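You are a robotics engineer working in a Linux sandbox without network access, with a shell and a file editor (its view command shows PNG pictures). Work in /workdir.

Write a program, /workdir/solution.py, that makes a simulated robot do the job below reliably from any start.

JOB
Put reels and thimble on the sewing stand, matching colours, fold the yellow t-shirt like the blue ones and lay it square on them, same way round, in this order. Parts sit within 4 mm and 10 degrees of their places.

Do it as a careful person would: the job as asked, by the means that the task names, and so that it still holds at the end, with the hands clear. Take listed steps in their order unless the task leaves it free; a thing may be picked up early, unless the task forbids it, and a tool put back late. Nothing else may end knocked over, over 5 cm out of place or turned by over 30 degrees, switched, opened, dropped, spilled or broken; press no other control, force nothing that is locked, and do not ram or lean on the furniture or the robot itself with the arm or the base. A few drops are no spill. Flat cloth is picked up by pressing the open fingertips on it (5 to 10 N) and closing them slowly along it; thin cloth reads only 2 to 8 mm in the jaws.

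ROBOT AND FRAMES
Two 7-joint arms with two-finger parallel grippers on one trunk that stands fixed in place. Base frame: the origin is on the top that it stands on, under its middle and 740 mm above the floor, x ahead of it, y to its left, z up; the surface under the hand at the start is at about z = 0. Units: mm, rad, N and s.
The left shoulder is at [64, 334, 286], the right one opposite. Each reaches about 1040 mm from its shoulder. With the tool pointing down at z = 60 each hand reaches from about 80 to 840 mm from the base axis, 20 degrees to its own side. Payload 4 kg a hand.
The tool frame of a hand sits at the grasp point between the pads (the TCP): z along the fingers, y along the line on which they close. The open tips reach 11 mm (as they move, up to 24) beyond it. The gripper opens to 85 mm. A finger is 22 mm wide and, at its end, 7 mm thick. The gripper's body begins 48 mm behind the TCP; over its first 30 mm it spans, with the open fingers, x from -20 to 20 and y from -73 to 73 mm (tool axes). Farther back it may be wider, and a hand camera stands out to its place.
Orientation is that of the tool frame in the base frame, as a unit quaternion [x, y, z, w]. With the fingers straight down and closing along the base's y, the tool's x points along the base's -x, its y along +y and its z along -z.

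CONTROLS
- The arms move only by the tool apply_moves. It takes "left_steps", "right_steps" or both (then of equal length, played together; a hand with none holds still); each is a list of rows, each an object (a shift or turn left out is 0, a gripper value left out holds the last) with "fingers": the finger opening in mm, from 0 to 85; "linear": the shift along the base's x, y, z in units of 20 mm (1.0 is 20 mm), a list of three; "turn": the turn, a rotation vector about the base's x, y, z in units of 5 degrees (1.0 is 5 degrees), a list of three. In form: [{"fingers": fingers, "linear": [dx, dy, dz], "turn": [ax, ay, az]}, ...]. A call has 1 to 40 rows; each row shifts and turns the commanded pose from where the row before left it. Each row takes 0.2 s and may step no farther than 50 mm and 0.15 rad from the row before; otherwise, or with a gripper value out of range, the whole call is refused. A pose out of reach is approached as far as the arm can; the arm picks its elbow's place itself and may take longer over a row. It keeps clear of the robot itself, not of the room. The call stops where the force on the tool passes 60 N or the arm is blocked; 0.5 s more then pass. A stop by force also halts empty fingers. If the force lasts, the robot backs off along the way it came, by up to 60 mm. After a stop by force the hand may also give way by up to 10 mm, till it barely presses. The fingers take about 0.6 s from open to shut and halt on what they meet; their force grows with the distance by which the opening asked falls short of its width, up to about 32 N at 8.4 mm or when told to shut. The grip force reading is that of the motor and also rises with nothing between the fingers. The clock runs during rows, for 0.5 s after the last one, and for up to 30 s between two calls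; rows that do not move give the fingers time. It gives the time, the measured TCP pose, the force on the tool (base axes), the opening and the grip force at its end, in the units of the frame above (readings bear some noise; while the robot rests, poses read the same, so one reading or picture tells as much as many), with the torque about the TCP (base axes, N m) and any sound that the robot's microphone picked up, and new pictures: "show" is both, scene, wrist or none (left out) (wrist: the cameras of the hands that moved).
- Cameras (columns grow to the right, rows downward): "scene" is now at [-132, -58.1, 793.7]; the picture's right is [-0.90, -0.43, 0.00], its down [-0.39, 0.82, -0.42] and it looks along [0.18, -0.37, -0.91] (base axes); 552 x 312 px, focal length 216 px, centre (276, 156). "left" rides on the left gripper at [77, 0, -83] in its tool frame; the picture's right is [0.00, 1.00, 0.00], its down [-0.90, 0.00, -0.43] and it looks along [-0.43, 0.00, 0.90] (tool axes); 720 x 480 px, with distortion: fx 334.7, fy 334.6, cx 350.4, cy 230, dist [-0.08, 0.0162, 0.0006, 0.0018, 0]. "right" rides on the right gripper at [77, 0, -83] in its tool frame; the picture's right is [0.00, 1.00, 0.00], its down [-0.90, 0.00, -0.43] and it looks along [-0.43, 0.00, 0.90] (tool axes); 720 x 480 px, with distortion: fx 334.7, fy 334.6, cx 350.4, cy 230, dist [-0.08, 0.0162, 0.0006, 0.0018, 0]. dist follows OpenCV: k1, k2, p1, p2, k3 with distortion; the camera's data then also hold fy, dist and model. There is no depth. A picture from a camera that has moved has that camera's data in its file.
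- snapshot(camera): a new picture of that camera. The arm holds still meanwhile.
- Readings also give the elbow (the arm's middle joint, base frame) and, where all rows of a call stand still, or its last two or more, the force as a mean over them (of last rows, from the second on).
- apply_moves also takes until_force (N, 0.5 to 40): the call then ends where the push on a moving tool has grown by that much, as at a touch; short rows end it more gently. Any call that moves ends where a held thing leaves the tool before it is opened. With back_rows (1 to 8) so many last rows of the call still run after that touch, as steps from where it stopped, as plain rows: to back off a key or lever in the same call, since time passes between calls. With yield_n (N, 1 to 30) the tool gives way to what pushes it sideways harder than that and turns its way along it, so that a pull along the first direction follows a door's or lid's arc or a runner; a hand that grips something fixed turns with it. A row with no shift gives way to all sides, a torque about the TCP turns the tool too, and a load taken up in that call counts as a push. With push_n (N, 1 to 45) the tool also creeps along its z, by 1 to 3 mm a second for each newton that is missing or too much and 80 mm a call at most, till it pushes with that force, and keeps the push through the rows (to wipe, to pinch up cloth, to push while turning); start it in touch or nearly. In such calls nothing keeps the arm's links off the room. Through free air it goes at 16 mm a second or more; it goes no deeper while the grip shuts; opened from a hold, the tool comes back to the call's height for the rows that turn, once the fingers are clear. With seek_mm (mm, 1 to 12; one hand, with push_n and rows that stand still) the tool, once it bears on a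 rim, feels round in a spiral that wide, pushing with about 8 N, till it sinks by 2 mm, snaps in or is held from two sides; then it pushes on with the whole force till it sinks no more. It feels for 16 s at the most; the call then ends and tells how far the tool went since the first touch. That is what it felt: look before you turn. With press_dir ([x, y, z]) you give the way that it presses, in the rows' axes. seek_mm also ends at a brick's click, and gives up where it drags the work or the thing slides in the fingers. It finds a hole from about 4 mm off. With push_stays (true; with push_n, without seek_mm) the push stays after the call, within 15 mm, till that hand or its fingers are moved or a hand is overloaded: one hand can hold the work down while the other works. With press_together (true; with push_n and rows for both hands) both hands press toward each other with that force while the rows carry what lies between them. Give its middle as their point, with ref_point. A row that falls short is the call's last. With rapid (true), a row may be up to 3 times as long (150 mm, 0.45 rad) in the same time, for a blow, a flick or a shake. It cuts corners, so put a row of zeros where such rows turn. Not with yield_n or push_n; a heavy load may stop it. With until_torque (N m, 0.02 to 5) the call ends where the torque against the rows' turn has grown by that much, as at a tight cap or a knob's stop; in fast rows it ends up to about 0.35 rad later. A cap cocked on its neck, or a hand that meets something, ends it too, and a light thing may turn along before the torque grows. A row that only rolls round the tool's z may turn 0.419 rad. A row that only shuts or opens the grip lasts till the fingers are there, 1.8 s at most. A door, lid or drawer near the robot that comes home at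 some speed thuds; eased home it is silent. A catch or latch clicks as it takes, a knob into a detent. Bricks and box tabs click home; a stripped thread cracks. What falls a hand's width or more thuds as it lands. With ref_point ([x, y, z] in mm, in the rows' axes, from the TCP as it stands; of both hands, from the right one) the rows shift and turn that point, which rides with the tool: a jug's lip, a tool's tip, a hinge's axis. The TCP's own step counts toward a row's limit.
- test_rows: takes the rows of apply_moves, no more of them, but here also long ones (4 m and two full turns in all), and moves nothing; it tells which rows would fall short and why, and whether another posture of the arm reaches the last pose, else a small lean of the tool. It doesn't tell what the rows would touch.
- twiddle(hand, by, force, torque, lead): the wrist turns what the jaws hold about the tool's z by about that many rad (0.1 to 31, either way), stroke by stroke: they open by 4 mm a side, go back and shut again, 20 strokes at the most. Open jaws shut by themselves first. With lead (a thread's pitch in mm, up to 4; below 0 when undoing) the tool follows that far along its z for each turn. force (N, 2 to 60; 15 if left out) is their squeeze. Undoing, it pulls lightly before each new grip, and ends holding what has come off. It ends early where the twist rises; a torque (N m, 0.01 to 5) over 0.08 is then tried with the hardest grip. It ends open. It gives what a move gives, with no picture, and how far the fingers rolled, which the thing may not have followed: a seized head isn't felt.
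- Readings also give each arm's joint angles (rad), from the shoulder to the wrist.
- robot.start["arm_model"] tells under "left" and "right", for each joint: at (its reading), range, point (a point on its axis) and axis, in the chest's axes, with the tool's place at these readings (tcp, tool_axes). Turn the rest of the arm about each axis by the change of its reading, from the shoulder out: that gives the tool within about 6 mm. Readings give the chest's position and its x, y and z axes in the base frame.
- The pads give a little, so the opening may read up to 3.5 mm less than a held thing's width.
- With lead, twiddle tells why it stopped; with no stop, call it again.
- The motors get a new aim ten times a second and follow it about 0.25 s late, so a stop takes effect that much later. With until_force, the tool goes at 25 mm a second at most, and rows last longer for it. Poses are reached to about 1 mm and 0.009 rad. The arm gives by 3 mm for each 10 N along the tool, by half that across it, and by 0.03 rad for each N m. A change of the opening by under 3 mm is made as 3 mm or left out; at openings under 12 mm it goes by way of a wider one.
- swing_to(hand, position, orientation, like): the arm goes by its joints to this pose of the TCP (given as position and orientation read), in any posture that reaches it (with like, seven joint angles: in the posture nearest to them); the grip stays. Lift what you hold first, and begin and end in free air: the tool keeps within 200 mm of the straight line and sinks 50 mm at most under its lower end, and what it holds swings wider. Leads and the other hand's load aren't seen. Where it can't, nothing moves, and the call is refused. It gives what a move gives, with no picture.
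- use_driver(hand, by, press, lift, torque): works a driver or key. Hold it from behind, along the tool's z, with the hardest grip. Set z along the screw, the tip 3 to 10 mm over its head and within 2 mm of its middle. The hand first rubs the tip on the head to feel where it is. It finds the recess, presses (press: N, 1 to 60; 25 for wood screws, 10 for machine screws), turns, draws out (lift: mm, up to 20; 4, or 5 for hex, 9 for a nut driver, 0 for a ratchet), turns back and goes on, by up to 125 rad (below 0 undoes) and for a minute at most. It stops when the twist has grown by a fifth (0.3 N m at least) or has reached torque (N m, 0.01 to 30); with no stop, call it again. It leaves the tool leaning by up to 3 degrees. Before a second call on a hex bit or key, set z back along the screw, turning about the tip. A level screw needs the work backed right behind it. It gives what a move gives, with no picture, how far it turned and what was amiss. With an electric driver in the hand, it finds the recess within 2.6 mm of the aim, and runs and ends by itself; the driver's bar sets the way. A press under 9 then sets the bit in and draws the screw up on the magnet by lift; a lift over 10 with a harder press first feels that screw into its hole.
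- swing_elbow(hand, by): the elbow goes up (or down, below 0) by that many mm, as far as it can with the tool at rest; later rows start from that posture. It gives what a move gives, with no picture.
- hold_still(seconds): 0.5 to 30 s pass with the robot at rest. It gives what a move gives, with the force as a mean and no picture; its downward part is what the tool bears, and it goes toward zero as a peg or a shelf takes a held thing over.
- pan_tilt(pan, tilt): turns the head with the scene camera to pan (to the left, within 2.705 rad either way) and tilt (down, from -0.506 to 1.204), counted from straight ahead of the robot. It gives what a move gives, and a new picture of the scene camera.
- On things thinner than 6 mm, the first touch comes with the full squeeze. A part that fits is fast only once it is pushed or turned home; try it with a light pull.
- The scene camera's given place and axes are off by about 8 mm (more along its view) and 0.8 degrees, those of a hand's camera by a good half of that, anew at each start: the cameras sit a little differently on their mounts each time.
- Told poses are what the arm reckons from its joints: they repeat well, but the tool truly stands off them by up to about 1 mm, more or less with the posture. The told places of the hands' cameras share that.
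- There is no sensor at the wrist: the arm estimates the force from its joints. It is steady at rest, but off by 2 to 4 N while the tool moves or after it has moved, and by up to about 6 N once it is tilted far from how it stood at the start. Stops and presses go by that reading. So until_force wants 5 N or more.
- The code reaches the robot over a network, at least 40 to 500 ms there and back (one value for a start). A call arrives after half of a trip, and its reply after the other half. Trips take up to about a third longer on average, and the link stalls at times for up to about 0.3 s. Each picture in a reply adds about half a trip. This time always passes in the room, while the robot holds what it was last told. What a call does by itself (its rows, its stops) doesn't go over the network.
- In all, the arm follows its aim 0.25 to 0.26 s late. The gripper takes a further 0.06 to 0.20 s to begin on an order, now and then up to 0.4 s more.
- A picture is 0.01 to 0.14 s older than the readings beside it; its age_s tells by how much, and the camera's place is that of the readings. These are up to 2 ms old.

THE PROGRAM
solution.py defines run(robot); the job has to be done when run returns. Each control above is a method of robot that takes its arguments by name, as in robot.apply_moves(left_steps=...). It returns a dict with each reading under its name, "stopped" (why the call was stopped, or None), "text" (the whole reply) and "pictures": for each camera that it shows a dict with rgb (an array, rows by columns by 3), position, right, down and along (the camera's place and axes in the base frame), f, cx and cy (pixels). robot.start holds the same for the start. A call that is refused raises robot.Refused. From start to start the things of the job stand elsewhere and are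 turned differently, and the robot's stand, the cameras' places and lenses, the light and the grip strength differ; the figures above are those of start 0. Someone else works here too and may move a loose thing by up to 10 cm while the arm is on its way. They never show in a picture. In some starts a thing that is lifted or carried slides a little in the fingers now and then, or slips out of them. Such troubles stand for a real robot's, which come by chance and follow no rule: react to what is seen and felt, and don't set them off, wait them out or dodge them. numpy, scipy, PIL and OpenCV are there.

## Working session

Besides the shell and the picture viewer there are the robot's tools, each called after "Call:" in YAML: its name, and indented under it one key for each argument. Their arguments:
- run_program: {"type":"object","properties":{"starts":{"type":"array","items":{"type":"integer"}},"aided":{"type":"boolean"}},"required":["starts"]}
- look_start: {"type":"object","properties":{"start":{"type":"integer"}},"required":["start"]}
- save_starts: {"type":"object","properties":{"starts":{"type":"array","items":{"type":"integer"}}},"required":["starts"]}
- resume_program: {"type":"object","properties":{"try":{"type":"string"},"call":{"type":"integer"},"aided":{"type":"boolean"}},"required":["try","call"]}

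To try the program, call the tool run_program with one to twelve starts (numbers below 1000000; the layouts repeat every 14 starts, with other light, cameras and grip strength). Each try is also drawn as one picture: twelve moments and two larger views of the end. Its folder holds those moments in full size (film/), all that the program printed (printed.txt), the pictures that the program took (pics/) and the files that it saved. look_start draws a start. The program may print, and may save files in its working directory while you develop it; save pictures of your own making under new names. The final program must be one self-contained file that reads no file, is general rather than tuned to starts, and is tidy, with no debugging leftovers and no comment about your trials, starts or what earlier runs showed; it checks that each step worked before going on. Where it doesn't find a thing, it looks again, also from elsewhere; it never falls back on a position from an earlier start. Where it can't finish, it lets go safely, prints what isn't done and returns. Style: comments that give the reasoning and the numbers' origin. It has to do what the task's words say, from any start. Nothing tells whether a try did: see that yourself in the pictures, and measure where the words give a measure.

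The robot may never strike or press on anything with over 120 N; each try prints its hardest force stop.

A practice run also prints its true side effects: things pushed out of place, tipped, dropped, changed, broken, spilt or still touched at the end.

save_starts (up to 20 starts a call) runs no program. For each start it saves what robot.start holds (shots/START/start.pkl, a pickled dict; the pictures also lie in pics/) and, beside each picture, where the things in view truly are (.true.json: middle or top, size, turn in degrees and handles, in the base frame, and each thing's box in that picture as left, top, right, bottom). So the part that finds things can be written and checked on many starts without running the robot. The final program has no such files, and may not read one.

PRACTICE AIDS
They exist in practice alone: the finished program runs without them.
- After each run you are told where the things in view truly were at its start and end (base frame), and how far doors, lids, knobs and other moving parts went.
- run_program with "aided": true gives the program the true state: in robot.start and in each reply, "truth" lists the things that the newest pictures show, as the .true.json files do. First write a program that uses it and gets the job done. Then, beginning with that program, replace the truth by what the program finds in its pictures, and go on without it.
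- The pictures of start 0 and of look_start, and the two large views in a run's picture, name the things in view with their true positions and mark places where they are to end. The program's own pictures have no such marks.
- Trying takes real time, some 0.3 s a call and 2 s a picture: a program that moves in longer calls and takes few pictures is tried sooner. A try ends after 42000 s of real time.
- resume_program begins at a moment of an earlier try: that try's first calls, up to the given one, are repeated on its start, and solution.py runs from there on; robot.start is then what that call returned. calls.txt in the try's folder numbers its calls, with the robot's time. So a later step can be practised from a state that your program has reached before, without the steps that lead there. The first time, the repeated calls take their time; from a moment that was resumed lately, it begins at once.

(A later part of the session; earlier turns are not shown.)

Call:
run_program:
  starts: [0,5,7,9,16,15,22,32,38,39,54,55]
  aided: true

```text
start 0: the program ran to its end; ended at 382 s after 123 calls; force stops 0; side effects: none; picture: runs/013_start0/film.png
truly, at the start (base frame, mm): sewing stand middle [76.0, -673.0, 31.0], turned 161.0 degrees; green thread reel middle [327.0, -705.0, 19.0], turned -4.0 degrees; blue thread reel middle [381.0, -575.0, 19.0], turned -59.0 degrees; red thread reel middle [173.0, -440.0, 19.0], turned -121.0 degrees; white thread reel middle [402.0, -435.0, 19.0], turned -100.0 degrees; brass thimble middle [328.0, -450.0, 12.0], turned 49.0 degrees; yellow t-shirt middle [204.0, -246.0, 33.0], its own corners (two of the hem, then the upper outer ends) [[182.0, -308.0, 2.0], [208.0, -286.0, 1.0], [206.0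, -171.0, 1.0], [208.0, -329.0, 1.0]], the middle of its top edge [159.0, -279.0, 30.0], 21% lying open; leaflet middle [-140.0, -614.0, 133.0], turned 87.0 degrees; folded blue t-shirt middle [307.0, 64.0, 31.0], turned 69.0 degrees; folded blue t-shirt middle [312.0, 67.0, 10.0], turned 66.0 degrees
truly, at the end (base frame, mm): sewing stand middle [76.0, -659.0, 31.0], turned 162.0 degrees; green thread reel middle [38.0, -679.0, 35.0], turned -100.0 degrees; blue thread reel middle [381.0, -575.0, 19.0], turned -59.0 degrees; red thread reel middle [114.0, -640.0, 35.0], turned 127.0 degrees; white thread reel middle [55.0, -622.0, 35.0], turned -11.0 degrees; brass thimble middle [75.0, -659.0, 56.0], turned 162.0 degrees; yellow t-shirt middle [204.0, -246.0, 33.0], its own corners (two of the hem, then the upper outer ends) [[182.0, -308.0, 2.0], [208.0, -286.0, 1.0], [206.0, -171.0, 1.0], [208.0, -329.0, 1.0]], the middle of its top edge [159.0, -279.0, 30.0], 21% lying open; leaflet middle [-140.0, -614.0, 133.0], turned 87.0 degrees; folded blue t-shirt middle [307.0, 64.0, 31.0], turned 69.0 degrees; folded blue t-shirt middle [312.0, 67.0, 10.0], turned 66.0 degrees
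t 382 left ['blue'] [(1, 35, 0), (1, 35, 0), (311, 19, 0), (2, 35, 0), (1, 56, 0)]

start 5: the program ran to its end; ended at 181 s after 74 calls; force stops 0; side effects: none; picture: runs/013_start5/film.png
truly, at the start (base frame, mm): sewing stand middle [53.0, -158.0, 31.0], turned -50.0 degrees; green thread reel middle [209.0, -147.0, 19.0], turned -60.0 degrees; blue thread reel middle [330.0, -48.0, 19.0], turned 27.0 degrees; red thread reel middle [212.0, -241.0, 19.0], turned -175.0 degrees; white thread reel middle [293.0, -303.0, 19.0], turned 9.0 degrees; brass thimble middle [144.0, -7.0, 12.0], turned 124.0 degrees; yellow t-shirt middle [219.0, 161.0, 33.0], its own corners (two of the hem, then the upper outer ends) [[214.0, 95.0, 2.0], [233.0, 122.0, 1.0], [202.0, 234.0, 1.0], [245.0, 82.0, 1.0]], the middle of its top edge [183.0, 117.0, 30.0], 21% lying open
truly, at the end (base frame, mm): sewing stand middle [55.0, -158.0, 31.0], turned -50.0 degrees; green thread reel middle [98.0, -162.0, 35.0], turned -59.0 degrees; blue thread reel middle [59.0, -116.0, 35.0], turned -45.0 degrees; red thread reel middle [13.0, -155.0, 35.0], turned 89.0 degrees; white thread reel middle [50.0, -202.0, 35.0], turned -68.0 degrees; brass thimble middle [55.0, -159.0, 56.0], turned 56.0 degrees; yellow t-shirt middle [219.0, 161.0, 33.0], its own corners (two of the hem, then the upper outer ends) [[214.0, 95.0, 2.0], [233.0, 122.0, 1.0], [202.0, 234.0, 1.0], [245.0, 82.0, 1.0]], the middle of its top edge [183.0, 117.0, 30.0], 21% lying open; leaflet middle [-222.0, -188.0, 133.0], turned 84.0 degrees
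t 181 left [] [(1, 35, 0), (0, 35, 0), (1, 35, 0), (2, 35, 0), (1, 56, 0)]

start 7: the program ran to its end; ended at 286 s after 110 calls; force stops 0; side effects: none; picture: runs/013_start7/film.png
truly, at the start (base frame, mm): sewing stand middle [204.0, 707.0, 31.0], turned 178.0 degrees; green thread reel middle [201.0, 473.0, 19.0], turned -126.0 degrees; blue thread reel middle [68.0, 632.0, 19.0], turned -85.0 degrees; red thread reel middle [151.0, 578.0, 19.0], turned -63.0 degrees; white thread reel middle [90.0, 708.0, 19.0], turned -43.0 degrees; brass thimble middle [-30.0, 475.0, 12.0], turned 154.0 degrees; yellow t-shirt middle [145.0, 168.0, 33.0], its own corners (two of the hem, then the upper outer ends) [[158.0, 233.0, 2.0], [136.0, 208.0, 1.0], [154.0, 93.0, 1.0], [129.0, 249.0, 1.0]], the middle of its top edge [185.0, 207.0, 30.0], 21% lying open; folded blue t-shirt middle [242.0, -75.0, 31.0], turned -76.0 degrees; folded blue t-shirt middle [244.0, -77.0, 10.0], turned -79.0 degrees
truly, at the end (base frame, mm): sewing stand middle [203.0, 708.0, 31.0], turned 178.0 degrees; green thread reel middle [171.0, 678.0, 35.0], turned 8.0 degrees; blue thread reel middle [232.0, 678.0, 35.0], turned 110.0 degrees; red thread reel middle [234.0, 738.0, 35.0], turned 133.0 degrees; white thread reel middle [174.0, 740.0, 35.0], turned -90.0 degrees; brass thimble middle [203.0, 707.0, 56.0], turned -77.0 degrees; yellow t-shirt middle [145.0, 168.0, 33.0], its own corners (two of the hem, then the upper outer ends) [[158.0, 233.0, 2.0], [136.0, 208.0, 1.0], [154.0, 93.0, 1.0], [129.0, 249.0, 1.0]], the middle of its top edge [185.0, 207.0, 30.0], 21% lying open; leaflet middle [467.0, 591.0, 133.0], turned -96.0 degrees; folded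 blue t-shirt middle [242.0, -75.0, 31.0], turned -76.0 degrees
t 286 left [] [(1, 35, 0), (1, 35, 0), (1, 35, 180), (1, 35, 0), (1, 56, 0)]

start 9: the program ran to its end; ended at 450 s after 127 calls; force stops 0; side effects: none; picture: runs/013_start9/film.png
truly, at the start (base frame, mm): sewing stand middle [121.0, -562.0, 31.0], turned 94.0 degrees; green thread reel middle [297.0, -531.0, 19.0], turned 175.0 degrees; blue thread reel middle [355.0, -482.0, 19.0], turned 116.0 degrees; red thread reel middle [406.0, -682.0, 19.0], turned 169.0 degrees; white thread reel middle [397.0, -800.0, 19.0], turned 21.0 degrees; brass thimble middle [485.0, -548.0, 12.0], turned -42.0 degrees; yellow t-shirt middle [354.0, -326.0, 33.0], its own corners (two of the hem, then the upper outer ends) [[364.0, -392.0, 2.0], [376.0, -361.0, 1.0], [321.0, -260.0, 1.0], [397.0, -398.0, 1.0]], the middle of its top edge [329.0, -377.0, 31.0], 21% lying open; leaflet middle [-82.0, -668.0, 133.0], turned 90.0 degrees; folded blue t-shirt middle [330.0, -2.0, 31.0], turned 69.0 degrees; folded blue t-shirt middle [336.0, 1.0, 10.0], turned 66.0 degrees
truly, at the end (base frame, mm): sewing stand middle [121.0, -563.0, 31.0], turned 95.0 degrees; green thread reel middle [88.0, -536.0, 35.0], turned 63.0 degrees; blue thread reel middle [94.0, -597.0, 35.0], turned 48.0 degrees; red thread reel middle [406.0, -682.0, 19.0], turned 169.0 degrees; white thread reel middle [148.0, -530.0, 35.0], turned 136.0 degrees; brass thimble middle [122.0, -564.0, 56.0], turned -155.0 degrees; yellow t-shirt middle [354.0, -326.0, 33.0], its own corners (two of the hem, then the upper outer ends) [[364.0, -392.0, 2.0], [376.0, -361.0, 1.0], [321.0, -260.0, 1.0], [397.0,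 -398.0, 1.0]], the middle of its top edge [329.0, -377.0, 31.0], 21% lying open; leaflet middle [-82.0, -668.0, 133.0], turned 90.0 degrees; folded blue t-shirt middle [330.0, -2.0, 31.0], turned 69.0 degrees; folded blue t-shirt middle [336.0, 1.0, 10.0], turned 66.0 degrees
t 449 left ['red'] [(268, 19, 0), (1, 35, 0), (1, 35, 0), (1, 35, 0), (1, 56, 0)]

start 16: the program ran to its end; ended at 793 s after 257 calls; force stops 0; side effects: none; picture: runs/013_start16/film.png
truly, at the start (base frame, mm): sewing stand middle [153.0, -624.0, 31.0], turned 89.0 degrees; green thread reel middle [257.0, -412.0, 19.0], turned -67.0 degrees; blue thread reel middle [310.0, -438.0, 19.0], turned -79.0 degrees; red thread reel middle [265.0, -666.0, 19.0], turned 176.0 degrees; white thread reel middle [407.0, -468.0, 19.0], turned -24.0 degrees; brass thimble middle [314.0, -604.0, 12.0], turned 59.0 degrees; yellow t-shirt middle [270.0, -225.0, 33.0], its own corners (two of the hem, then the upper outer ends) [[281.0, -291.0, 2.0], [293.0, -260.0, 1.0], [236.0, -159.0, 1.0], [314.0, -296.0, 1.0]], the middle of its top edge [246.0, -276.0, 30.0], 21% lying open; leaflet middle [-61.0, -624.0, 133.0], turned 98.0 degrees; folded blue t-shirt middle [282.0, 69.0, 31.0], turned 105.0 degrees; folded blue t-shirt middle [279.0, 71.0, 10.0], turned 102.0 degrees
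truly, at the end (base frame, mm): sewing stand middle [156.0, -627.0, 31.0], turned 90.0 degrees; green thread reel middle [126.0, -596.0, 35.0], turned -179.0 degrees; blue thread reel middle [126.0, -657.0, 35.0], turned -100.0 degrees; red thread reel middle [187.0, -658.0, 35.0], turned -177.0 degrees; white thread reel middle [187.0, -595.0, 35.0], turned -24.0 degrees; brass thimble middle [157.0, -626.0, 56.0], turned -94.0 degrees; yellow t-shirt middle [270.0, -225.0, 33.0], its own corners (two of the hem, then the upper outer ends) [[281.0, -291.0, 2.0], [293.0, -260.0, 1.0], [236.0, -159.0, 1.0], [314.0, -296.0, 1.0]], the middle of its top edge [246.0, -276.0, 30.0], 21% lying open; leaflet middle [-61.0, -624.0, 133.0], turned 98.0 degrees; folded blue t-shirt middle [282.0, 69.0, 31.0], turned 105.0 degrees; folded blue t-shirt middle [279.0, 71.0, 10.0], turned 102.0 degrees
t 793 left [] [(1, 35, 0), (1, 35, 0), (1, 35, 0), (2, 35, 0), (1, 56, 0)]

start 15: the program ran to its end; ended at 685 s after 197 calls; force stops 0; side effects: none; picture: runs/013_start15/film.png
truly, at the start (base frame, mm): sewing stand middle [282.0, -581.0, 31.0], turned -64.0 degrees; green thread reel middle [447.0, -422.0, 19.0], turned 62.0 degrees; blue thread reel middle [315.0, -786.0, 19.0], turned 93.0 degrees; red thread reel middle [443.0, -778.0, 19.0], turned 87.0 degrees; white thread reel middle [356.0, -715.0, 19.0], turned -21.0 degrees; brass thimble middle [479.0, -621.0, 12.0], turned 67.0 degrees; yellow t-shirt middle [345.0, -308.0, 33.0], its own corners (two of the hem, then the upper outer ends) [[338.0, -374.0, 2.0], [358.0, -347.0, 1.0], [330.0, -235.0, 1.0], [368.0, -388.0, 1.0]], the middle of its top edge [308.0, -351.0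, 30.0], 21% lying open; leaflet middle [-79.0, -657.0, 133.0], turned 88.0 degrees; folded blue t-shirt middle [317.0, 47.0, 31.0], turned 82.0 degrees; folded blue t-shirt middle [319.0, 61.0, 10.0], turned 80.0 degrees
truly, at the end (base frame, mm): sewing stand middle [279.0, -570.0, 31.0], turned -65.0 degrees; green thread reel middle [320.0, -585.0, 35.0], turned 69.0 degrees; blue thread reel middle [294.0, -529.0, 35.0], turned 111.0 degrees; white thread reel middle [263.0, -611.0, 35.0], turned -15.0 degrees; brass thimble middle [297.0, -587.0, 28.0], turned -111.0 degrees; yellow t-shirt middle [345.0, -308.0, 33.0], its own corners (two of the hem, then the upper outer ends) [[338.0, -374.0, 2.0], [358.0, -347.0, 1.0], [330.0, -235.0, 1.0], [368.0, -388.0, 1.0]], the middle of its top edge [308.0, -351.0, 30.0], 21% lying open; leaflet middle [-111.0, -634.0, 133.0], turned 99.0 degrees; folded blue t-shirt middle [317.0, 47.0, 31.0], turned 82.0 degrees; folded blue t-shirt middle [319.0, 61.0, 10.0], turned 80.0 degrees
t 684 left ['red'] [(302, 19, 0), (1, 35, 0), (1, 35, 0), (1, 35, 0), (25, 28, 180)]

start 22: the program ran to its end; ended at 529 s after 171 calls; force stops 0; side effects: none; picture: runs/013_start22/film.png
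truly, at the start (base frame, mm): sewing stand middle [44.0, -689.0, 31.0], turned 105.0 degrees; green thread reel middle [279.0, -743.0, 19.0], turned -140.0 degrees; blue thread reel middle [247.0, -568.0, 19.0], turned 169.0 degrees; red thread reel middle [344.0, -604.0, 19.0], turned 172.0 degrees; white thread reel middle [298.0, -666.0, 19.0], turned -40.0 degrees; brass thimble middle [391.0, -542.0, 12.0], turned -123.0 degrees; yellow t-shirt middle [231.0, -303.0, 33.0], its own corners (two of the hem, then the upper outer ends) [[247.0, -367.0, 2.0], [256.0, -335.0, 1.0], [191.0, -239.0, 1.0], [280.0, -370.0, 1.0]], the middle of its top edge [211.0, -355.0, 30.0], 21% lying open; leaflet middle [-184.0, -598.0, 133.0], turned 88.0 degrees; folded blue t-shirt middle [221.0, 66.0, 31.0], turned 76.0 degrees; folded blue t-shirt middle [225.0, 75.0, 10.0], turned 73.0 degrees
truly, at the end (base frame, mm): sewing stand middle [45.0, -683.0, 31.0], turned 103.0 degrees; green thread reel middle [9.0, -661.0, 35.0], turned -159.0 degrees; blue thread reel middle [22.0, -720.0, 35.0], turned -36.0 degrees; red thread reel middle [81.0, -706.0, 35.0], turned 112.0 degrees; white thread reel middle [68.0, -647.0, 35.0], turned -136.0 degrees; brass thimble middle [45.0, -682.0, 56.0], turned 2.0 degrees; yellow t-shirt middle [231.0, -303.0, 33.0], its own corners (two of the hem, then the upper outer ends) [[247.0, -367.0, 2.0], [256.0, -335.0, 1.0], [191.0, -239.0, 1.0], [280.0, -370.0, 1.0]], the middle of its top edge [211.0, -355.0, 30.0], 21% lying open; leaflet middle [-184.0, -598.0, 133.0], turned 88.0 degrees; folded blue t-shirt middle [221.0, 66.0, 31.0], turned 76.0 degrees; folded blue t-shirt middle [225.0, 75.0, 10.0], turned 73.0 degrees
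t 529 left [] [(1, 35, 0), (1, 35, 0), (1, 35, 0), (1, 35, 180), (1, 56, 0)]

start 32: the program ran to its end; ended at 562 s after 171 calls; force stops 0; side effects: none; picture: runs/013_start32/film.png
truly, at the start (base frame, mm): sewing stand middle [262.0, -586.0, 31.0], turned 39.0 degrees; green thread reel middle [428.0, -780.0, 19.0], turned -75.0 degrees; blue thread reel middle [462.0, -573.0, 19.0], turned -153.0 degrees; red thread reel middle [416.0, -446.0, 19.0], turned -2.0 degrees; white thread reel middle [402.0, -691.0, 19.0], turned 153.0 degrees; brass thimble middle [469.0, -623.0, 12.0], turned -167.0 degrees; yellow t-shirt middle [242.0, -334.0, 33.0], its own corners (two of the hem, then the upper outer ends) [[264.0, -397.0, 2.0], [270.0, -364.0, 1.0], [197.0, -275.0, 1.0], [297.0, -397.0, 1.0]], the middle of its top edge [227.0, -388.0, 30.0], 21% lying open; folded blue t-shirt middle [256.0, -22.0, 31.0], turned 75.0 degrees; folded blue t-shirt middle [260.0, -13.0, 10.0], turned 73.0 degrees
truly, at the end (base frame, mm): sewing stand middle [336.0, -713.0, 31.0], turned -27.0 degrees; green thread reel middle [430.0, -798.0, 15.0], turned 169.0 degrees; blue thread reel middle [462.0, -573.0, 19.0], turned -153.0 degrees; red thread reel middle [180.0, -737.0, 19.0], turned 112.0 degrees; white thread reel middle [427.0, -707.0, 19.0], turned 165.0 degrees; brass thimble middle [469.0, -623.0, 12.0], turned -167.0 degrees; yellow t-shirt middle [351.0, -636.0, 24.0], its own corners (two of the hem, then the upper outer ends) [[353.0, -481.0, 2.0], [323.0, -494.0, 2.0], [321.0, -600.0, 1.0], [452.0, -637.0, 9.0]], the middle of its top edge [419.0, -749.0, 8.0], 29% lying open; folded blue t-shirt middle [256.0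, -22.0, 31.0], turned 75.0 degrees
t 562 left ['red', 'green', 'blue', 'white', 'thimble'] [(116, 19, 180), (112, 15, 92), (171, 19, 0), (91, 19, 0), (161, 12, 0)]

start 38: the program ran to its end; ended at 1457 s after 360 calls; force stops 0; side effects: none; picture: runs/013_start38/film.png
truly, at the start (base frame, mm): sewing stand middle [0.0, -161.0, 31.0], turned -16.0 degrees; green thread reel middle [281.0, -194.0, 19.0], turned -172.0 degrees; blue thread reel middle [221.0, -69.0, 19.0], turned -158.0 degrees; red thread reel middle [326.0, -99.0, 19.0], turned 149.0 degrees; white thread reel middle [200.0, -220.0, 19.0], turned 93.0 degrees; brass thimble middle [241.0, -116.0, 12.0], turned -89.0 degrees; yellow t-shirt middle [201.0, 144.0, 33.0], its own corners (two of the hem, then the upper outer ends) [[221.0, 81.0, 2.0], [228.0, 114.0, 1.0], [157.0, 205.0, 1.0], [254.0, 81.0, 1.0]], the middle of its top edge [184.0, 90.0, 30.0], 21% lying open
truly, at the end (base frame, mm): 
t 1457 left ['red', 'thimble'] [(122, 19, 180), (249, 19, 0), (248, 19, 0), (180, 19, 0), (245, 12, 0)]

start 39: the program ran to its end; ended at 704 s after 198 calls; force stops 0; side effects: none; picture: runs/013_start39/film.png
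truly, at the start (base frame, mm): sewing stand middle [48.0, -580.0, 31.0], turned 123.0 degrees; green thread reel middle [203.0, -631.0, 19.0], turned 12.0 degrees; blue thread reel middle [342.0, -648.0, 19.0], turned -122.0 degrees; red thread reel middle [292.0, -544.0, 19.0], turned 81.0 degrees; white thread reel middle [325.0, -398.0, 19.0], turned 80.0 degrees; brass thimble middle [268.0, -712.0, 12.0], turned -122.0 degrees; yellow t-shirt middle [142.0, -153.0, 33.0], its own corners (two of the hem, then the upper outer ends) [[130.0, -218.0, 2.0], [151.0, -193.0, 1.0], [133.0, -79.0, 1.0], [158.0, -234.0, 1.0]], the middle of its top edge [102.0, -192.0, 31.0], 20% lying open; leaflet middle [-221.0, -606.0, 133.0], turned 89.0 degrees
truly, at the end (base frame, mm): sewing stand middle [49.0, -579.0, 31.0], turned 123.0 degrees; green thread reel middle [7.0, -571.0, 35.0], turned -11.0 degrees; blue thread reel middle [342.0, -648.0, 19.0], turned -122.0 degrees; red thread reel middle [92.0, -588.0, 35.0], turned 157.0 degrees; white thread reel middle [57.0, -537.0, 35.0], turned 58.0 degrees; brass thimble middle [128.0, -473.0, 12.0], turned 163.0 degrees; yellow t-shirt middle [142.0, -153.0, 33.0], its own corners (two of the hem, then the upper outer ends) [[130.0, -218.0, 2.0], [151.0, -193.0, 1.0], [133.0, -79.0, 1.0], [158.0, -234.0, 1.0]], the middle of its top edge [102.0, -192.0, 31.0], 20% lying open; leaflet middle [-221.0, -606.0, 133.0], turned 89.0 degrees; folded blue t-shirt middle [200.0, 92.0, 31.0], turned 95.0 degrees; folded blue t-shirt middle [198.0, 98.0, 10.0], turned 92.0 degrees
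t 704 left ['blue', 'thimble'] [(1, 35, 0), (1, 35, 0), (303, 19, 0), (1, 35, 0), (132, 12, 180)]

start 54: the program crashed; ended at 305 s after 104 calls; force stops 0; side effects: none; picture: runs/013_start54/film.png
truly, at the start (base frame, mm): sewing stand middle [170.0, -626.0, 31.0], turned 168.0 degrees; green thread reel middle [381.0, -561.0, 19.0], turned 84.0 degrees; blue thread reel middle [402.0, -806.0, 19.0], turned 110.0 degrees; red thread reel middle [430.0, -678.0, 19.0], turned 91.0 degrees; white thread reel middle [322.0, -534.0, 19.0], turned -66.0 degrees; brass thimble middle [426.0, -447.0, 12.0], turned -107.0 degrees; yellow t-shirt middle [256.0, -331.0, 33.0], its own corners (two of the hem, then the upper outer ends) [[281.0, -392.0, 2.0], [285.0, -359.0, 1.0], [208.0, -274.0, 1.0], [314.0, -390.0, 1.0]], the middle of its top edge [244.0, -386.0, 31.0], 21% lying open; leaflet middle [-32.0, -609.0, 133.0], turned 87.0 degrees; folded blue t-shirt middle [222.0, 43.0, 31.0], turned 123.0 degrees; folded blue t-shirt middle [219.0, 54.0, 10.0], turned 121.0 degrees
truly, at the end (base frame, mm): 
Traceback (most recent call last):
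  File "solution.py", line 1354, in run
    left = sw.run(); c, t = true('stand')
  File "solution.py", line 1280, in run
    if self.fetch(name, tries[name]):
       ~~~~~~~~~~^^^^^^^^^^^^^^^^^^^
  File "solution.py", line 1257, in fetch
    (self.seat if part.axis[2] > 0.7 else self.tip)(part)
    ~~~~~~~~~~~~~~~~~~~~~~~~~~~~~~~~~~~~~~~~~~~~~~~^^^^^^
  File "solution.py", line 1187, in tip
    for lean in LEANS + (TIPPING_LEAN,) * turns:
                        ~~~~~~~~~~~~~~~~^~~~~~~
TypeError: can't multiply sequence by non-int of type 'numpy.bool'

start 55: the program ran to its end; ended at 751 s after 219 calls; force stops 0; side effects: none; picture: runs/013_start55/film.png
truly, at the start (base frame, mm): sewing stand middle [124.0, -625.0, 31.0], turned 120.0 degrees; green thread reel middle [440.0, -459.0, 19.0], turned -105.0 degrees; blue thread reel middle [497.0, -673.0, 19.0], turned -74.0 degrees; red thread reel middle [270.0, -578.0, 19.0], turned -141.0 degrees; white thread reel middle [355.0, -401.0, 19.0], turned 82.0 degrees; brass thimble middle [452.0, -632.0, 12.0], turned -95.0 degrees; yellow t-shirt middle [230.0, -243.0, 33.0], its own corners (two of the hem, then the upper outer ends) [[204.0, -304.0, 2.0], [231.0, -284.0, 1.0], [237.0, -169.0, 1.0], [228.0, -326.0, 1.0]], the middle of its top edge [182.0, -273.0, 31.0], 21% lying open; leaflet middle [-95.0, -652.0, 133.0], turned 89.0 degrees; folded blue t-shirt middle [316.0, -3.0, 31.0], turned 76.0 degrees; folded blue t-shirt middle [320.0, 6.0, 10.0], turned 73.0 degrees
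truly, at the end (base frame, mm): sewing stand middle [126.0, -626.0, 31.0], turned 119.0 degrees; green thread reel middle [85.0, -614.0, 35.0], turned 157.0 degrees; blue thread reel middle [497.0, -673.0, 19.0], turned -74.0 degrees; red thread reel middle [168.0, -637.0, 35.0], turned -121.0 degrees; white thread reel middle [138.0, -586.0, 35.0], turned -136.0 degrees; brass thimble middle [144.0, -634.0, 28.0], turned -46.0 degrees; yellow t-shirt middle [230.0, -243.0, 33.0], its own corners (two of the hem, then the upper outer ends) [[204.0, -304.0, 2.0], [231.0, -284.0, 1.0], [237.0, -169.0, 1.0], [228.0, -326.0, 1.0]], the middle of its top edge [182.0, -273.0, 31.0], 21% lying open; leaflet middle [-95.0, -652.0, 133.0], turned 89.0 degrees; folded blue t-shirt middle [316.0, -3.0, 31.0], turned 76.0 degrees; folded blue t-shirt middle [320.0, 6.0, 10.0], turned 73.0 degrees
t 751 left ['blue'] [(1, 35, 0), (0, 35, 0), (383, 19, 0), (1, 35, 0), (20, 28, 180)]
```

```bash
cd /workdir; for s in 0 5 7 9 16 15 22 32 38 39 55; do echo "== $s"; grep -E "TROUBLE|DOWN|SEEK|FOUND" runs/013_start$s/log.txt | sed 's/ \+/ /g; s/TROUBLE/T/; s/the //g; s/part is //' | cut -c1-100 | uniq -c | sed 's/^ *1 //' | tr '\n' '|' | cut -c1-1100; echo; done
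```

```text
== 0
 DOWN [-0.4 0.3 -0.3]| T green not where it was| FOUND green [ 327. -705. 19.] [1. 0.8 0.6] [0. 0. 1.] -4.0 0| DOWN [-0.3 0.7 -0.5]| T blue not where it was| FOUND blue [ 381. -575. 19.] [-286.9 -140.2 -5.2] [-0.4 0.9 0. ] -59.0 0| T fingers met something on their way down| FOUND blue [ 381. -575. 19.] [-282.3 -127.2 -4.4] [0.1 1. 0. ] -59.0 0| T blue not where it was| FOUND blue [ 381. -575. 19.] [-286.9 -129. -8.4] [-0.8 0.6 0. ] -59.0 0| T fingers met something on their way down| FOUND blue [ 381. -575. 19.] [-285.3 -128.7 -8.4] [1. 0.3 0. ] -59.0 0| T blue not where it was| FOUND blue [ 381. -575. 19.] [-288.2 -128. -8.4] [0.3 1. 0. ] -59.0 0| T fingers met something on their way down| FOUND blue [ 381. -575. 19.] [-286.8 -128.9 -8.4] [-0.6 0.8 0. ] -59.0 0| T fingers met something on their way down| DOWN [0.1 0.5 0.2]| DOWN [ 0.4 -0.6 0.7]|

== 5
 DOWN [ 0.4 0.2 -31.5]| SEEK [ 0.1 -0.2 0.9]| DOWN [ 0.4 -0.3 0.9]| DOWN [0.2 0.7 1.2]| DOWN [0.4 0. 0.3]| DOWN [0.1 0.4 1.3]|

== 7
 DOWN [-0.8 -0.2 -0.8]| T stopped in row 11 (left hand): held thing left tool; commanded pose is now measured one| FOUND green [190. 570. 19.] [-1. 1.5 -0.3] [0. 0. 1.] -40.0 0| DOWN [ 0.6 0. -0.9]| T stopped in row 7 (left hand): held thing left tool; commanded pose is now measured one| FOUND blue [186. 590. 13.] [-0.4 -0.3 -2.4] [-0.9 0.5 0. ] -120.0 90| FOUND blue [466. 230. 23.] [-0.5 1.5 -6.7] [0. 0. 1.] 22.0 180| DOWN [-0.1 -1.2 -0.5]| DOWN [ 0.2 -0.3 -1.5]| DOWN [ -0.8 -0.2 -17.7]| SEEK [-0.4 1.7 1.8]|

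== 9
 T red not where it was| FOUND red [ 406. -682. 19.] [-252.2 94.8 -4.3] [1. 0.2 0. ] 169.0 0| T red not where it was| FOUND red [ 406. -682. 19.] [-251.7 92. -8.4] [0.3 1. 0. ] 169.0 0| T red not where it was| FOUND red [ 406. -682. 19.] [-248.6 95.1 -7.9] [-0.8 0.6 0. ] 169.0 0| T red not where it was| FOUND red [ 406. -682. 19.] [-253. 91.9 -8.4] [1. 0. 0.] 169.0 0| T red not where it was| FOUND red [ 406. -682. 19.] [-254.7 94.9 -8.4] [0.2 1. 0. ] 169.0 0| T red not where it was| FOUND red [ 406. -682. 19.] [-247.7 92.3 -6.9] [-0.8 0.6 0. ] 169.0 0| T red not where it was| DOWN [ 0.6 -0.4 -1.8]| DOWN [ 0. 0.8 -1.1]| T white not where it was| FOUND white [ 397. -800. 19.] [ 1.6 0.8 -0.2] [0. 0. 1.] 21.0 0| DOWN [ 0.3 0.4 -0.2]| DOWN [-1. 0.2 0.4]|

== 16
 DOWN [ 0. 0.5 -0.2]| DOWN [-0.4 0.7 -0.1]| DOWN [-0.6 -0. -0. ]| T test drop| FOUND white [ 373. -502. 19.] [ 1.1 2.1 -3.5] [0. 0. 1.] -3.0 0| DOWN [ 0.1 -0.1 -0.8]| T test drop| FOUND thimble [ 194. -440. 12.] [-1.7 -0.2 12. ] [0. 0. 1.] -4.0 180| DOWN [ -0.1 0.4 -17.3]| SEEK [ 1.3 -0.7 -16.6]| DOWN [ 0.3 0.8 -16.1]| SEEK [ 1.1 0.6 -16.1]| DOWN [ -0.2 0.5 -16. ]| SEEK [ 0.6 0.8 -15.7]| DOWN [ 0.7 0.3 -15.8]| SEEK [ 1.4 1. -15.8]| T thimble part does not go onto its place| FOUND thimble [ 193. -440. 12.] [-2.7 -0.2 12. ] [0. 0. 1.] -13.0 180| DOWN [ 1. -0.4 -17. ]| SEEK [ 1.9 -0.1 -17.1]| DOWN [ 0.6 -0.4 -16.7]| SEEK [ 1.5 0.9 -16.5]| DOWN [ -0.8 0.3 -16.9]| SEEK [ -0.2 0.3 -16.5]| DOWN [ 0.4 0.4 -16.6]| SEEK [ 1. 0.2 -16.3]| T thimble part does not go onto its place| FOUND thimble [ 193. -463. 10.] [-1. 1.7 0.1] [0. 1. 0.] -2.0 89| T left hand did not get where it should| FOUND thimble [ 192. -464. 10.] [-1.4 1.6 -0.8] [0. 1. 0.] -1.0 88| T left hand did not get where it should| FOUND thimble [ 191. -463. 10.] [-2.4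 -1.7 -1.4] [0. 1. 0.] 0.0 88| FOUND thimble [ 69. -156. 12.] [ 3.3

== 15
 T red not where it was| FOUND red [ 443. -778. 19.] [-199.1 209. -2.2] [-0.4 0.9 0. ] 87.0 0| T red not where it was| FOUND red [ 443. -778. 19.] [-197.6 211.5 -6.5] [-0.2 1. 0. ] 87.0 0| T red not where it was| FOUND red [ 443. -778. 19.] [-204.2 207.6 -8.4] [-0.9 0.4 0. ] 87.0 0| T fingers met something on their way down| FOUND red [ 443. -778. 19.] [-199.2 205.6 -6. ] [-1. 0. 0.] 87.0 0| T red not where it was| FOUND red [ 443. -778. 19.] [-196. 213.4 -5.5] [0.4 0.9 0. ] 87.0 0| T red not where it was| FOUND red [ 443. -778. 19.] [-195.9 209.1 -7.7] [-0.7 0.7 0. ] 87.0 0| T red not where it was| T green not where it was| FOUND green [ 447. -422. 19.] [-117.4 -170. -8.4] [0.9 0.4 0. ] 62.0 0| T green not where it was| FOUND green [ 447. -422. 19.] [-0.7 -0.6 -1.5] [0. 0. 1.] 62.0 0| DOWN [ 0. -0.4 0.3]| DOWN [-0.3 -0.4 0.1]| T white not where it was| T white not to be seen| FOUND white [ 356. -715. 19.] [ 1.4 -1. -0.1] [0. 0. 1.] -21.0 0| T test drop| FOUND white [ 329. -689. 19.] [-0.1 -0.5 -2.1] [0. 0. 1.] -8.0 0| DOWN [0.7 0.1 1. ]| T test drop| FOUND thimble [ 293. -449. 10.] 

== 22
 T red not where it was| FOUND red [ 344. -604. 19.] [ 0.2 0.4 -3.5] [0. 0. 1.] 172.0 0| DOWN [ 0. 0.3 -1.6]| DOWN [-0.2 0.3 -0.1]| DOWN [ 0.6 0.3 -0.1]| T white not where it was| FOUND white [ 298. -666. 19.] [-0.2 -2. -3.3] [0. 0. 1.] -40.0 0| T test drop| FOUND white [ 186. -625. 13.] [ 1.3 -0.9 -1.4] [1. 0.3 0. ] 107.0 90| FOUND white [ 222. -717. 21.] [-0.6 -1.7 -3.2] [0. 0. 1.] -112.0 179| DOWN [0.3 0.1 0.5]| T test drop| FOUND thimble [ 213. -533. 10.] [-3. -0.7 -3.9] [ 1. -0.2 0. ] -105.0 88| FOUND thimble [ 324. -656. 12.] [-1.8 -0.3 12. ] [0. 0. 1.] 46.0 0| T thimble not where it was| FOUND thimble [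 324. -656. 12.] [-0.6 -1.2 12. ] [0. 0. 1.] 46.0 0| T thimble not where it was| FOUND thimble [ 324. -656. 12.] [ 0.7 -6. 12. ] [0. 0. 1.] 46.0 0| T thimble not where it was| FOUND thimble [ 324. -656. 12.] [ 0.5 -0.9 12. ] [0. 0. 1.] 46.0 0| DOWN [ -0.2 0.3 -17.3]| SEEK [-1.5 -2.9 -8.2]|

== 32
 T red not where it was| FOUND red [ 416. -446. 19.] [-215.6 -160.4 -8.4] [0.8 0.5 0. ] -2.0 0| T red not where it was| FOUND red [ 416. -446. 19.] [-217.6 -162.6 -6.1] [-0. 1. 0.] -2.0 0| T red not where it was| FOUND red [ 416. -446. 19.] [-208.2 -164.1 -8.4] [-0.2 1. 0. ] -2.0 0| T red not where it was| FOUND red [ 416. -446. 19.] [-0.9 2.8 -3.5] [0. 0. 1.] -2.0 0| T test drop| FOUND red [ 236. -428. 13.] [-1. 3.4 -2.4] [0.4 0.9 0. ] -28.0 90| FOUND red [ 182. -741. 13.] [ 0.7 0.9 -2.4] [-0.9 0.4 0. ] -114.0 90| DOWN [ -0.8 0.2 -36.9]| SEEK [ 0.7 -1.6 -33.4]| DOWN [ -0.2 1.4 -34.7]| SEEK [ 0.5 -2.7 -31.1]| DOWN [ -0.3 0.7 -33.1]| SEEK [ -1.7 -3.8 -29.2]| DOWN [ -0.9 0.2 -32.8]| SEEK [ 1.5 6. -29.1]| T green part does not go onto its place|     22  T stand is not to be seen|

== 38
 T test drop| FOUND red [-11. -63. 19.] [-0. -0.1 1.6] [0. 0. 1.] 176.0 180| T fingers met something on their way down| FOUND red [-11. -63. 19.] [ 0.5 1.7 -2.4] [0. 0. 1.] 176.0 180| T red not where it was| T stopped in row 5 (left hand): arm was blocked (hand on something outside); commanded pose is now | FOUND red [-11. -63. 19.] [ -26. -126.3 -8.4] [0.9 0.5 0. ] 176.0 180| T right hand did not get where it should| FOUND red [-11. -63. 19.] [-1.3 0.8 2.1] [0. 0. 1.] 176.0 180| T right hand did not get where it should| T red not to be seen|      7  T stand is not to be seen| T stopped in row 4 (left hand): held thing left tool; commanded pose is now measured one| FOUND green [ 281. -194. 19.] [-54.9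 15.7 -7.9] [-0.2 1. 0. ] -172.0 0| T fingers met something on their way down| FOUND green [ 281. -194. 19.] [-55.2 16.7 -8.4] [-0.1 1. 0. ] -172.0 0| T fingers met something on their way down| FOUND green [ 281. -194. 19.] [-54.5 15.9 -7.2] [-0.2 1. 0. ] -172.0 0| FOUND green [ 281. -194. 19.] [ 34.2 188.9 -0.6] [0. 0. 1.] -172.0 0| DOWN [-0.1 -0.1 -0.7]| DOWN [ 0.7 -0. -1.6]| DOWN [-0.

== 39
 T red not where it was| FOUND red [ 292. -544. 19.] [ 0.3 -0. -1. ] [0. 0. 1.] 81.0 0| T test drop| FOUND red [ 147. -422. 13.] [ 1.3 0.4 -2. ] [-1. 0.3 0. ] -107.0 90| FOUND red [ 101. -748. 19.] [-0.3 0.9 -1.2] [0. 0. 1.] 114.0 0| DOWN [-0.8 -0.2 0.4]| DOWN [-0.2 0.5 0.3]| T blue not where it was| FOUND blue [ 342. -648. 19.] [-305.7 29.7 -5.9] [-0.5 0.9 0. ] -122.0 0| T blue not where it was| FOUND blue [ 342. -648. 19.] [-305.3 27.9 -3.3] [0.2 1. 0. ] -122.0 0| T blue not where it was| FOUND blue [ 342. -648. 19.] [-300.9 29.7 -6.6] [-0.7 0.7 0. ] -122.0 0| T blue not where it was| FOUND blue [ 342. -648. 19.] [-303.9 29.2 -6.2] [1. 0.3 0. ] -122.0 0| T blue not where it was| FOUND blue [ 342. -648. 19.] [-306.7 26.3 -5.6] [0.4 0.9 0. ] -122.0 0| T blue not where it was| FOUND blue [ 342. -648. 19.] [-300.2 29.9 -5.3] [-0.6 0.8 0. ] -122.0 0| T blue not where it was| DOWN [0.2 0.3 0.3]| T test drop|     16  T stand is not to be seen|

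== 55
 DOWN [-0.3 0.2 -0.1]| T green not where it was| FOUND green [ 440. -459. 19.] [-0.7 1. 2.8] [0. 0. 1.] -105.0 0| DOWN [ 0.2 0.3 -1.5]| T blue not where it was| FOUND blue [ 497. -673. 19.] [-382.5 4.4 -8.4] [0.8 0.6 0. ] -74.0 0| T blue not where it was| FOUND blue [ 497. -673. 19.] [-380.2 6.6 -4.6] [-0.1 1. 0. ] -74.0 0| T blue not where it was| FOUND blue [ 497. -673. 19.] [-386.5 6.6 -8.4] [-0.8 0.6 0. ] -74.0 0| T blue not where it was| FOUND blue [ 497. -673. 19.] [-383.3 6.7 -8.4] [0.9 0.4 0. ] -74.0 0| T blue not where it was| FOUND blue [ 497. -673. 19.] [-379.5 5.5 -3.1] [0.1 1. 0. ] -74.0 0| T blue not where it was| FOUND blue [ 497. -673. 19.] [-382.9 7.9 -8.4] [-0.9 0.5 0. ] -74.0 0| T blue not where it was| T white not where it was| FOUND white [ 355. -401. 19.] [3.4 2.5 0.2] [0. 0. 1.] 82.0 0| T stopped in row 19 (right hand): arm was blocked (upper arm on something outside); commanded pose | FOUND white [ 355. -402. 19.] [0.7 0.3 1.5] [0. 0. 1.] 91.0 0| DOWN [-0.2 0.8 -0. ]| T test drop| FOUND thimble [ 435. -539. 10.] [-1.4 0.3 -1.6] [0.1 1. 0. ] -179.0 88| FOUND th
```

```bash
cd /workdir && grep -v " pic " runs/013_start32/log.txt | sed -n 11,34p | cut -c1-230
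```

```text
   TROUBLE the red part is not where it was
#11 look_from 7 t30 +2.5 r2 r:[270,-588,171] w85.2 F[0.7,-0.6,0.6] q[-1.1,0.2,0.0,2.1,-0.3,0.8,1.3]  
#12 look_from 10 t33 +3.1 r3 r:[354,-584,160] w85.2 F[-2.1,-0.8,0.6] q[0.1,0.3,0.8,2.3,-0.0,0.3,-0.5]  
#13 raise_elbow:swing_elbow 0 t36 +2.1 r1 r:[354,-584,159] w85.2 F[-1.1,-0.8,1.7] q[-0.3,0.2,0.3,2.3,0.5,0.3,-1.0]  ['right hand out of reach, approached as far as the arm can: row 1']
#14 look_from 4 t37 +1.6 r2 r:[413,-716,178] w85.2 F[-1.2,-0.6,1.0] q[-0.9,0.6,-0.1,1.5,0.1,1.0,-0.4]  
#15 raise_elbow:swing_elbow 0 t42 +4.9 r3 l:[399,198,420] w85.2 F[1.1,-1.4,0.2] q[0.8,0.2,0.7,1.3,-0.2,1.8,-0.2]  ['left hand out of reach, approached as far as the arm can: row 1']
#16 survey 9 t45 +2.6 r3 l:[350,-105,420] w85.2 F[-1.4,1.5,-2.4] q[1.2,0.4,0.4,1.0,-0.2,1.6,0.2] r:[350,-681,420] w85.2 F[-0.8,-1.5,1.7] q[-0.9,0.2,-0.1,1.2,0.1,1.5,-0.3]  
#17 survey 7 t48 +3.1 r3 l:[350,184,420] w85.2 F[-2.0,-2.0,-0.2] q[0.8,0.2,0.5,1.3,-0.2,1.9,0.8] r:[350,-393,420] w85.2 F[0.9,-1.1,-1.0] q[-0.4,0.2,-0.3,1.3,0.1,1.9,-1.0]  
#18 look_from 24 t56 +8.3 r6 r:[196,-585,178] w85.2 F[0.6,0.3,-0.3] q[-1.5,0.3,-0.6,2.1,0.3,1.0,2.7]  
#19 raise_elbow:swing_elbow 0 t58 +2.1 r2 r:[197,-585,177] w85.2 F[0.3,-0.1,0.2] q[-1.0,0.2,-0.1,2.1,0.1,1.0,2.8]  ['right hand out of reach, approached as far as the arm can: row 1']
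#20 look_from 24 t64 +5.6 r4 r:[216,-629,177] w85.2 F[0.4,-0.4,0.1] q[-0.7,0.2,0.5,2.1,-0.2,0.8,0.2]  
   FOUND red [ 416. -446.   19.] [-215.6 -160.4   -8.4] [0.8 0.5 0. ] -2.0 0
#21 look_from 25 t77 +13.7 r9 r:[202,-608,68] w52.0 F[-0.8,-1.4,1.9] q[-0.4,0.8,1.1,2.1,-0.8,1.0,-2.2]  
#22 let_go 2 t79 +1.4 r1 r:[202,-608,68] w52.0 F[-0.8,-1.4,1.9] q[-0.4,0.8,1.1,2.1,-0.8,1.0,-2.2]  
#23 let_go 3 t80 +1.2 r1 r:[202,-608,140] w52.4 F[-0.8,-0.5,-1.9] q[-0.2,0.7,1.3,2.0,-0.6,1.2,-2.3]  
   TROUBLE the red part is not where it was
#24 raise_elbow:swing_elbow 0 t83 +2.8 r2 r:[202,-608,140] w52.4 F[-1.8,-0.9,-0.6] q[-0.8,0.4,0.4,2.0,-0.2,1.0,-2.9]  ['right hand out of reach, approached as far as the arm can: row 1']
#25 look_from 12 t86 +3.1 r3 r:[204,-568,172] w85.2 F[1.2,-1.4,-1.2] q[-0.7,0.2,0.2,2.2,0.2,0.9,-2.1]  
#26 look_from 5 t88 +1.8 r2 r:[178,-606,178] w85.2 F[-0.3,-1.5,-1.1] q[-0.9,0.2,0.3,2.1,0.0,0.9,-2.2]  
#27 look_from 25 t94 +6.0 r5 r:[226,-611,178] w85.2 F[-1.9,-1.0,0.9] q[-1.4,0.2,-0.3,2.1,-0.0,0.8,1.0]  
   FOUND red [ 416. -446.   19.] [-217.6 -162.6   -6.1] [-0.  1.  0.] -2.0 0
#28 look_from 4 t103 +9.6 r7 r:[192,-608,72] w52.0 F[-2.7,-0.7,2.1] q[-2.1,0.6,-0.7,2.4,-0.1,0.3,1.5]  
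#29 let_go 2 t105 +1.4 r1 r:[192,-608,72] w52.4 F[-2.7,-0.9,2.1] q[-2.1,0.6,-0.7,2.4,-0.1,0.3,1.5]  
#30 let_go 3 t106 +1.2 r1 r:[192,-608,141] w52.4 F[-1.9,-1.1,0.0] q[-2.2,0.4,-0.9,2.3,-0.1,0.5,1.5]  
```

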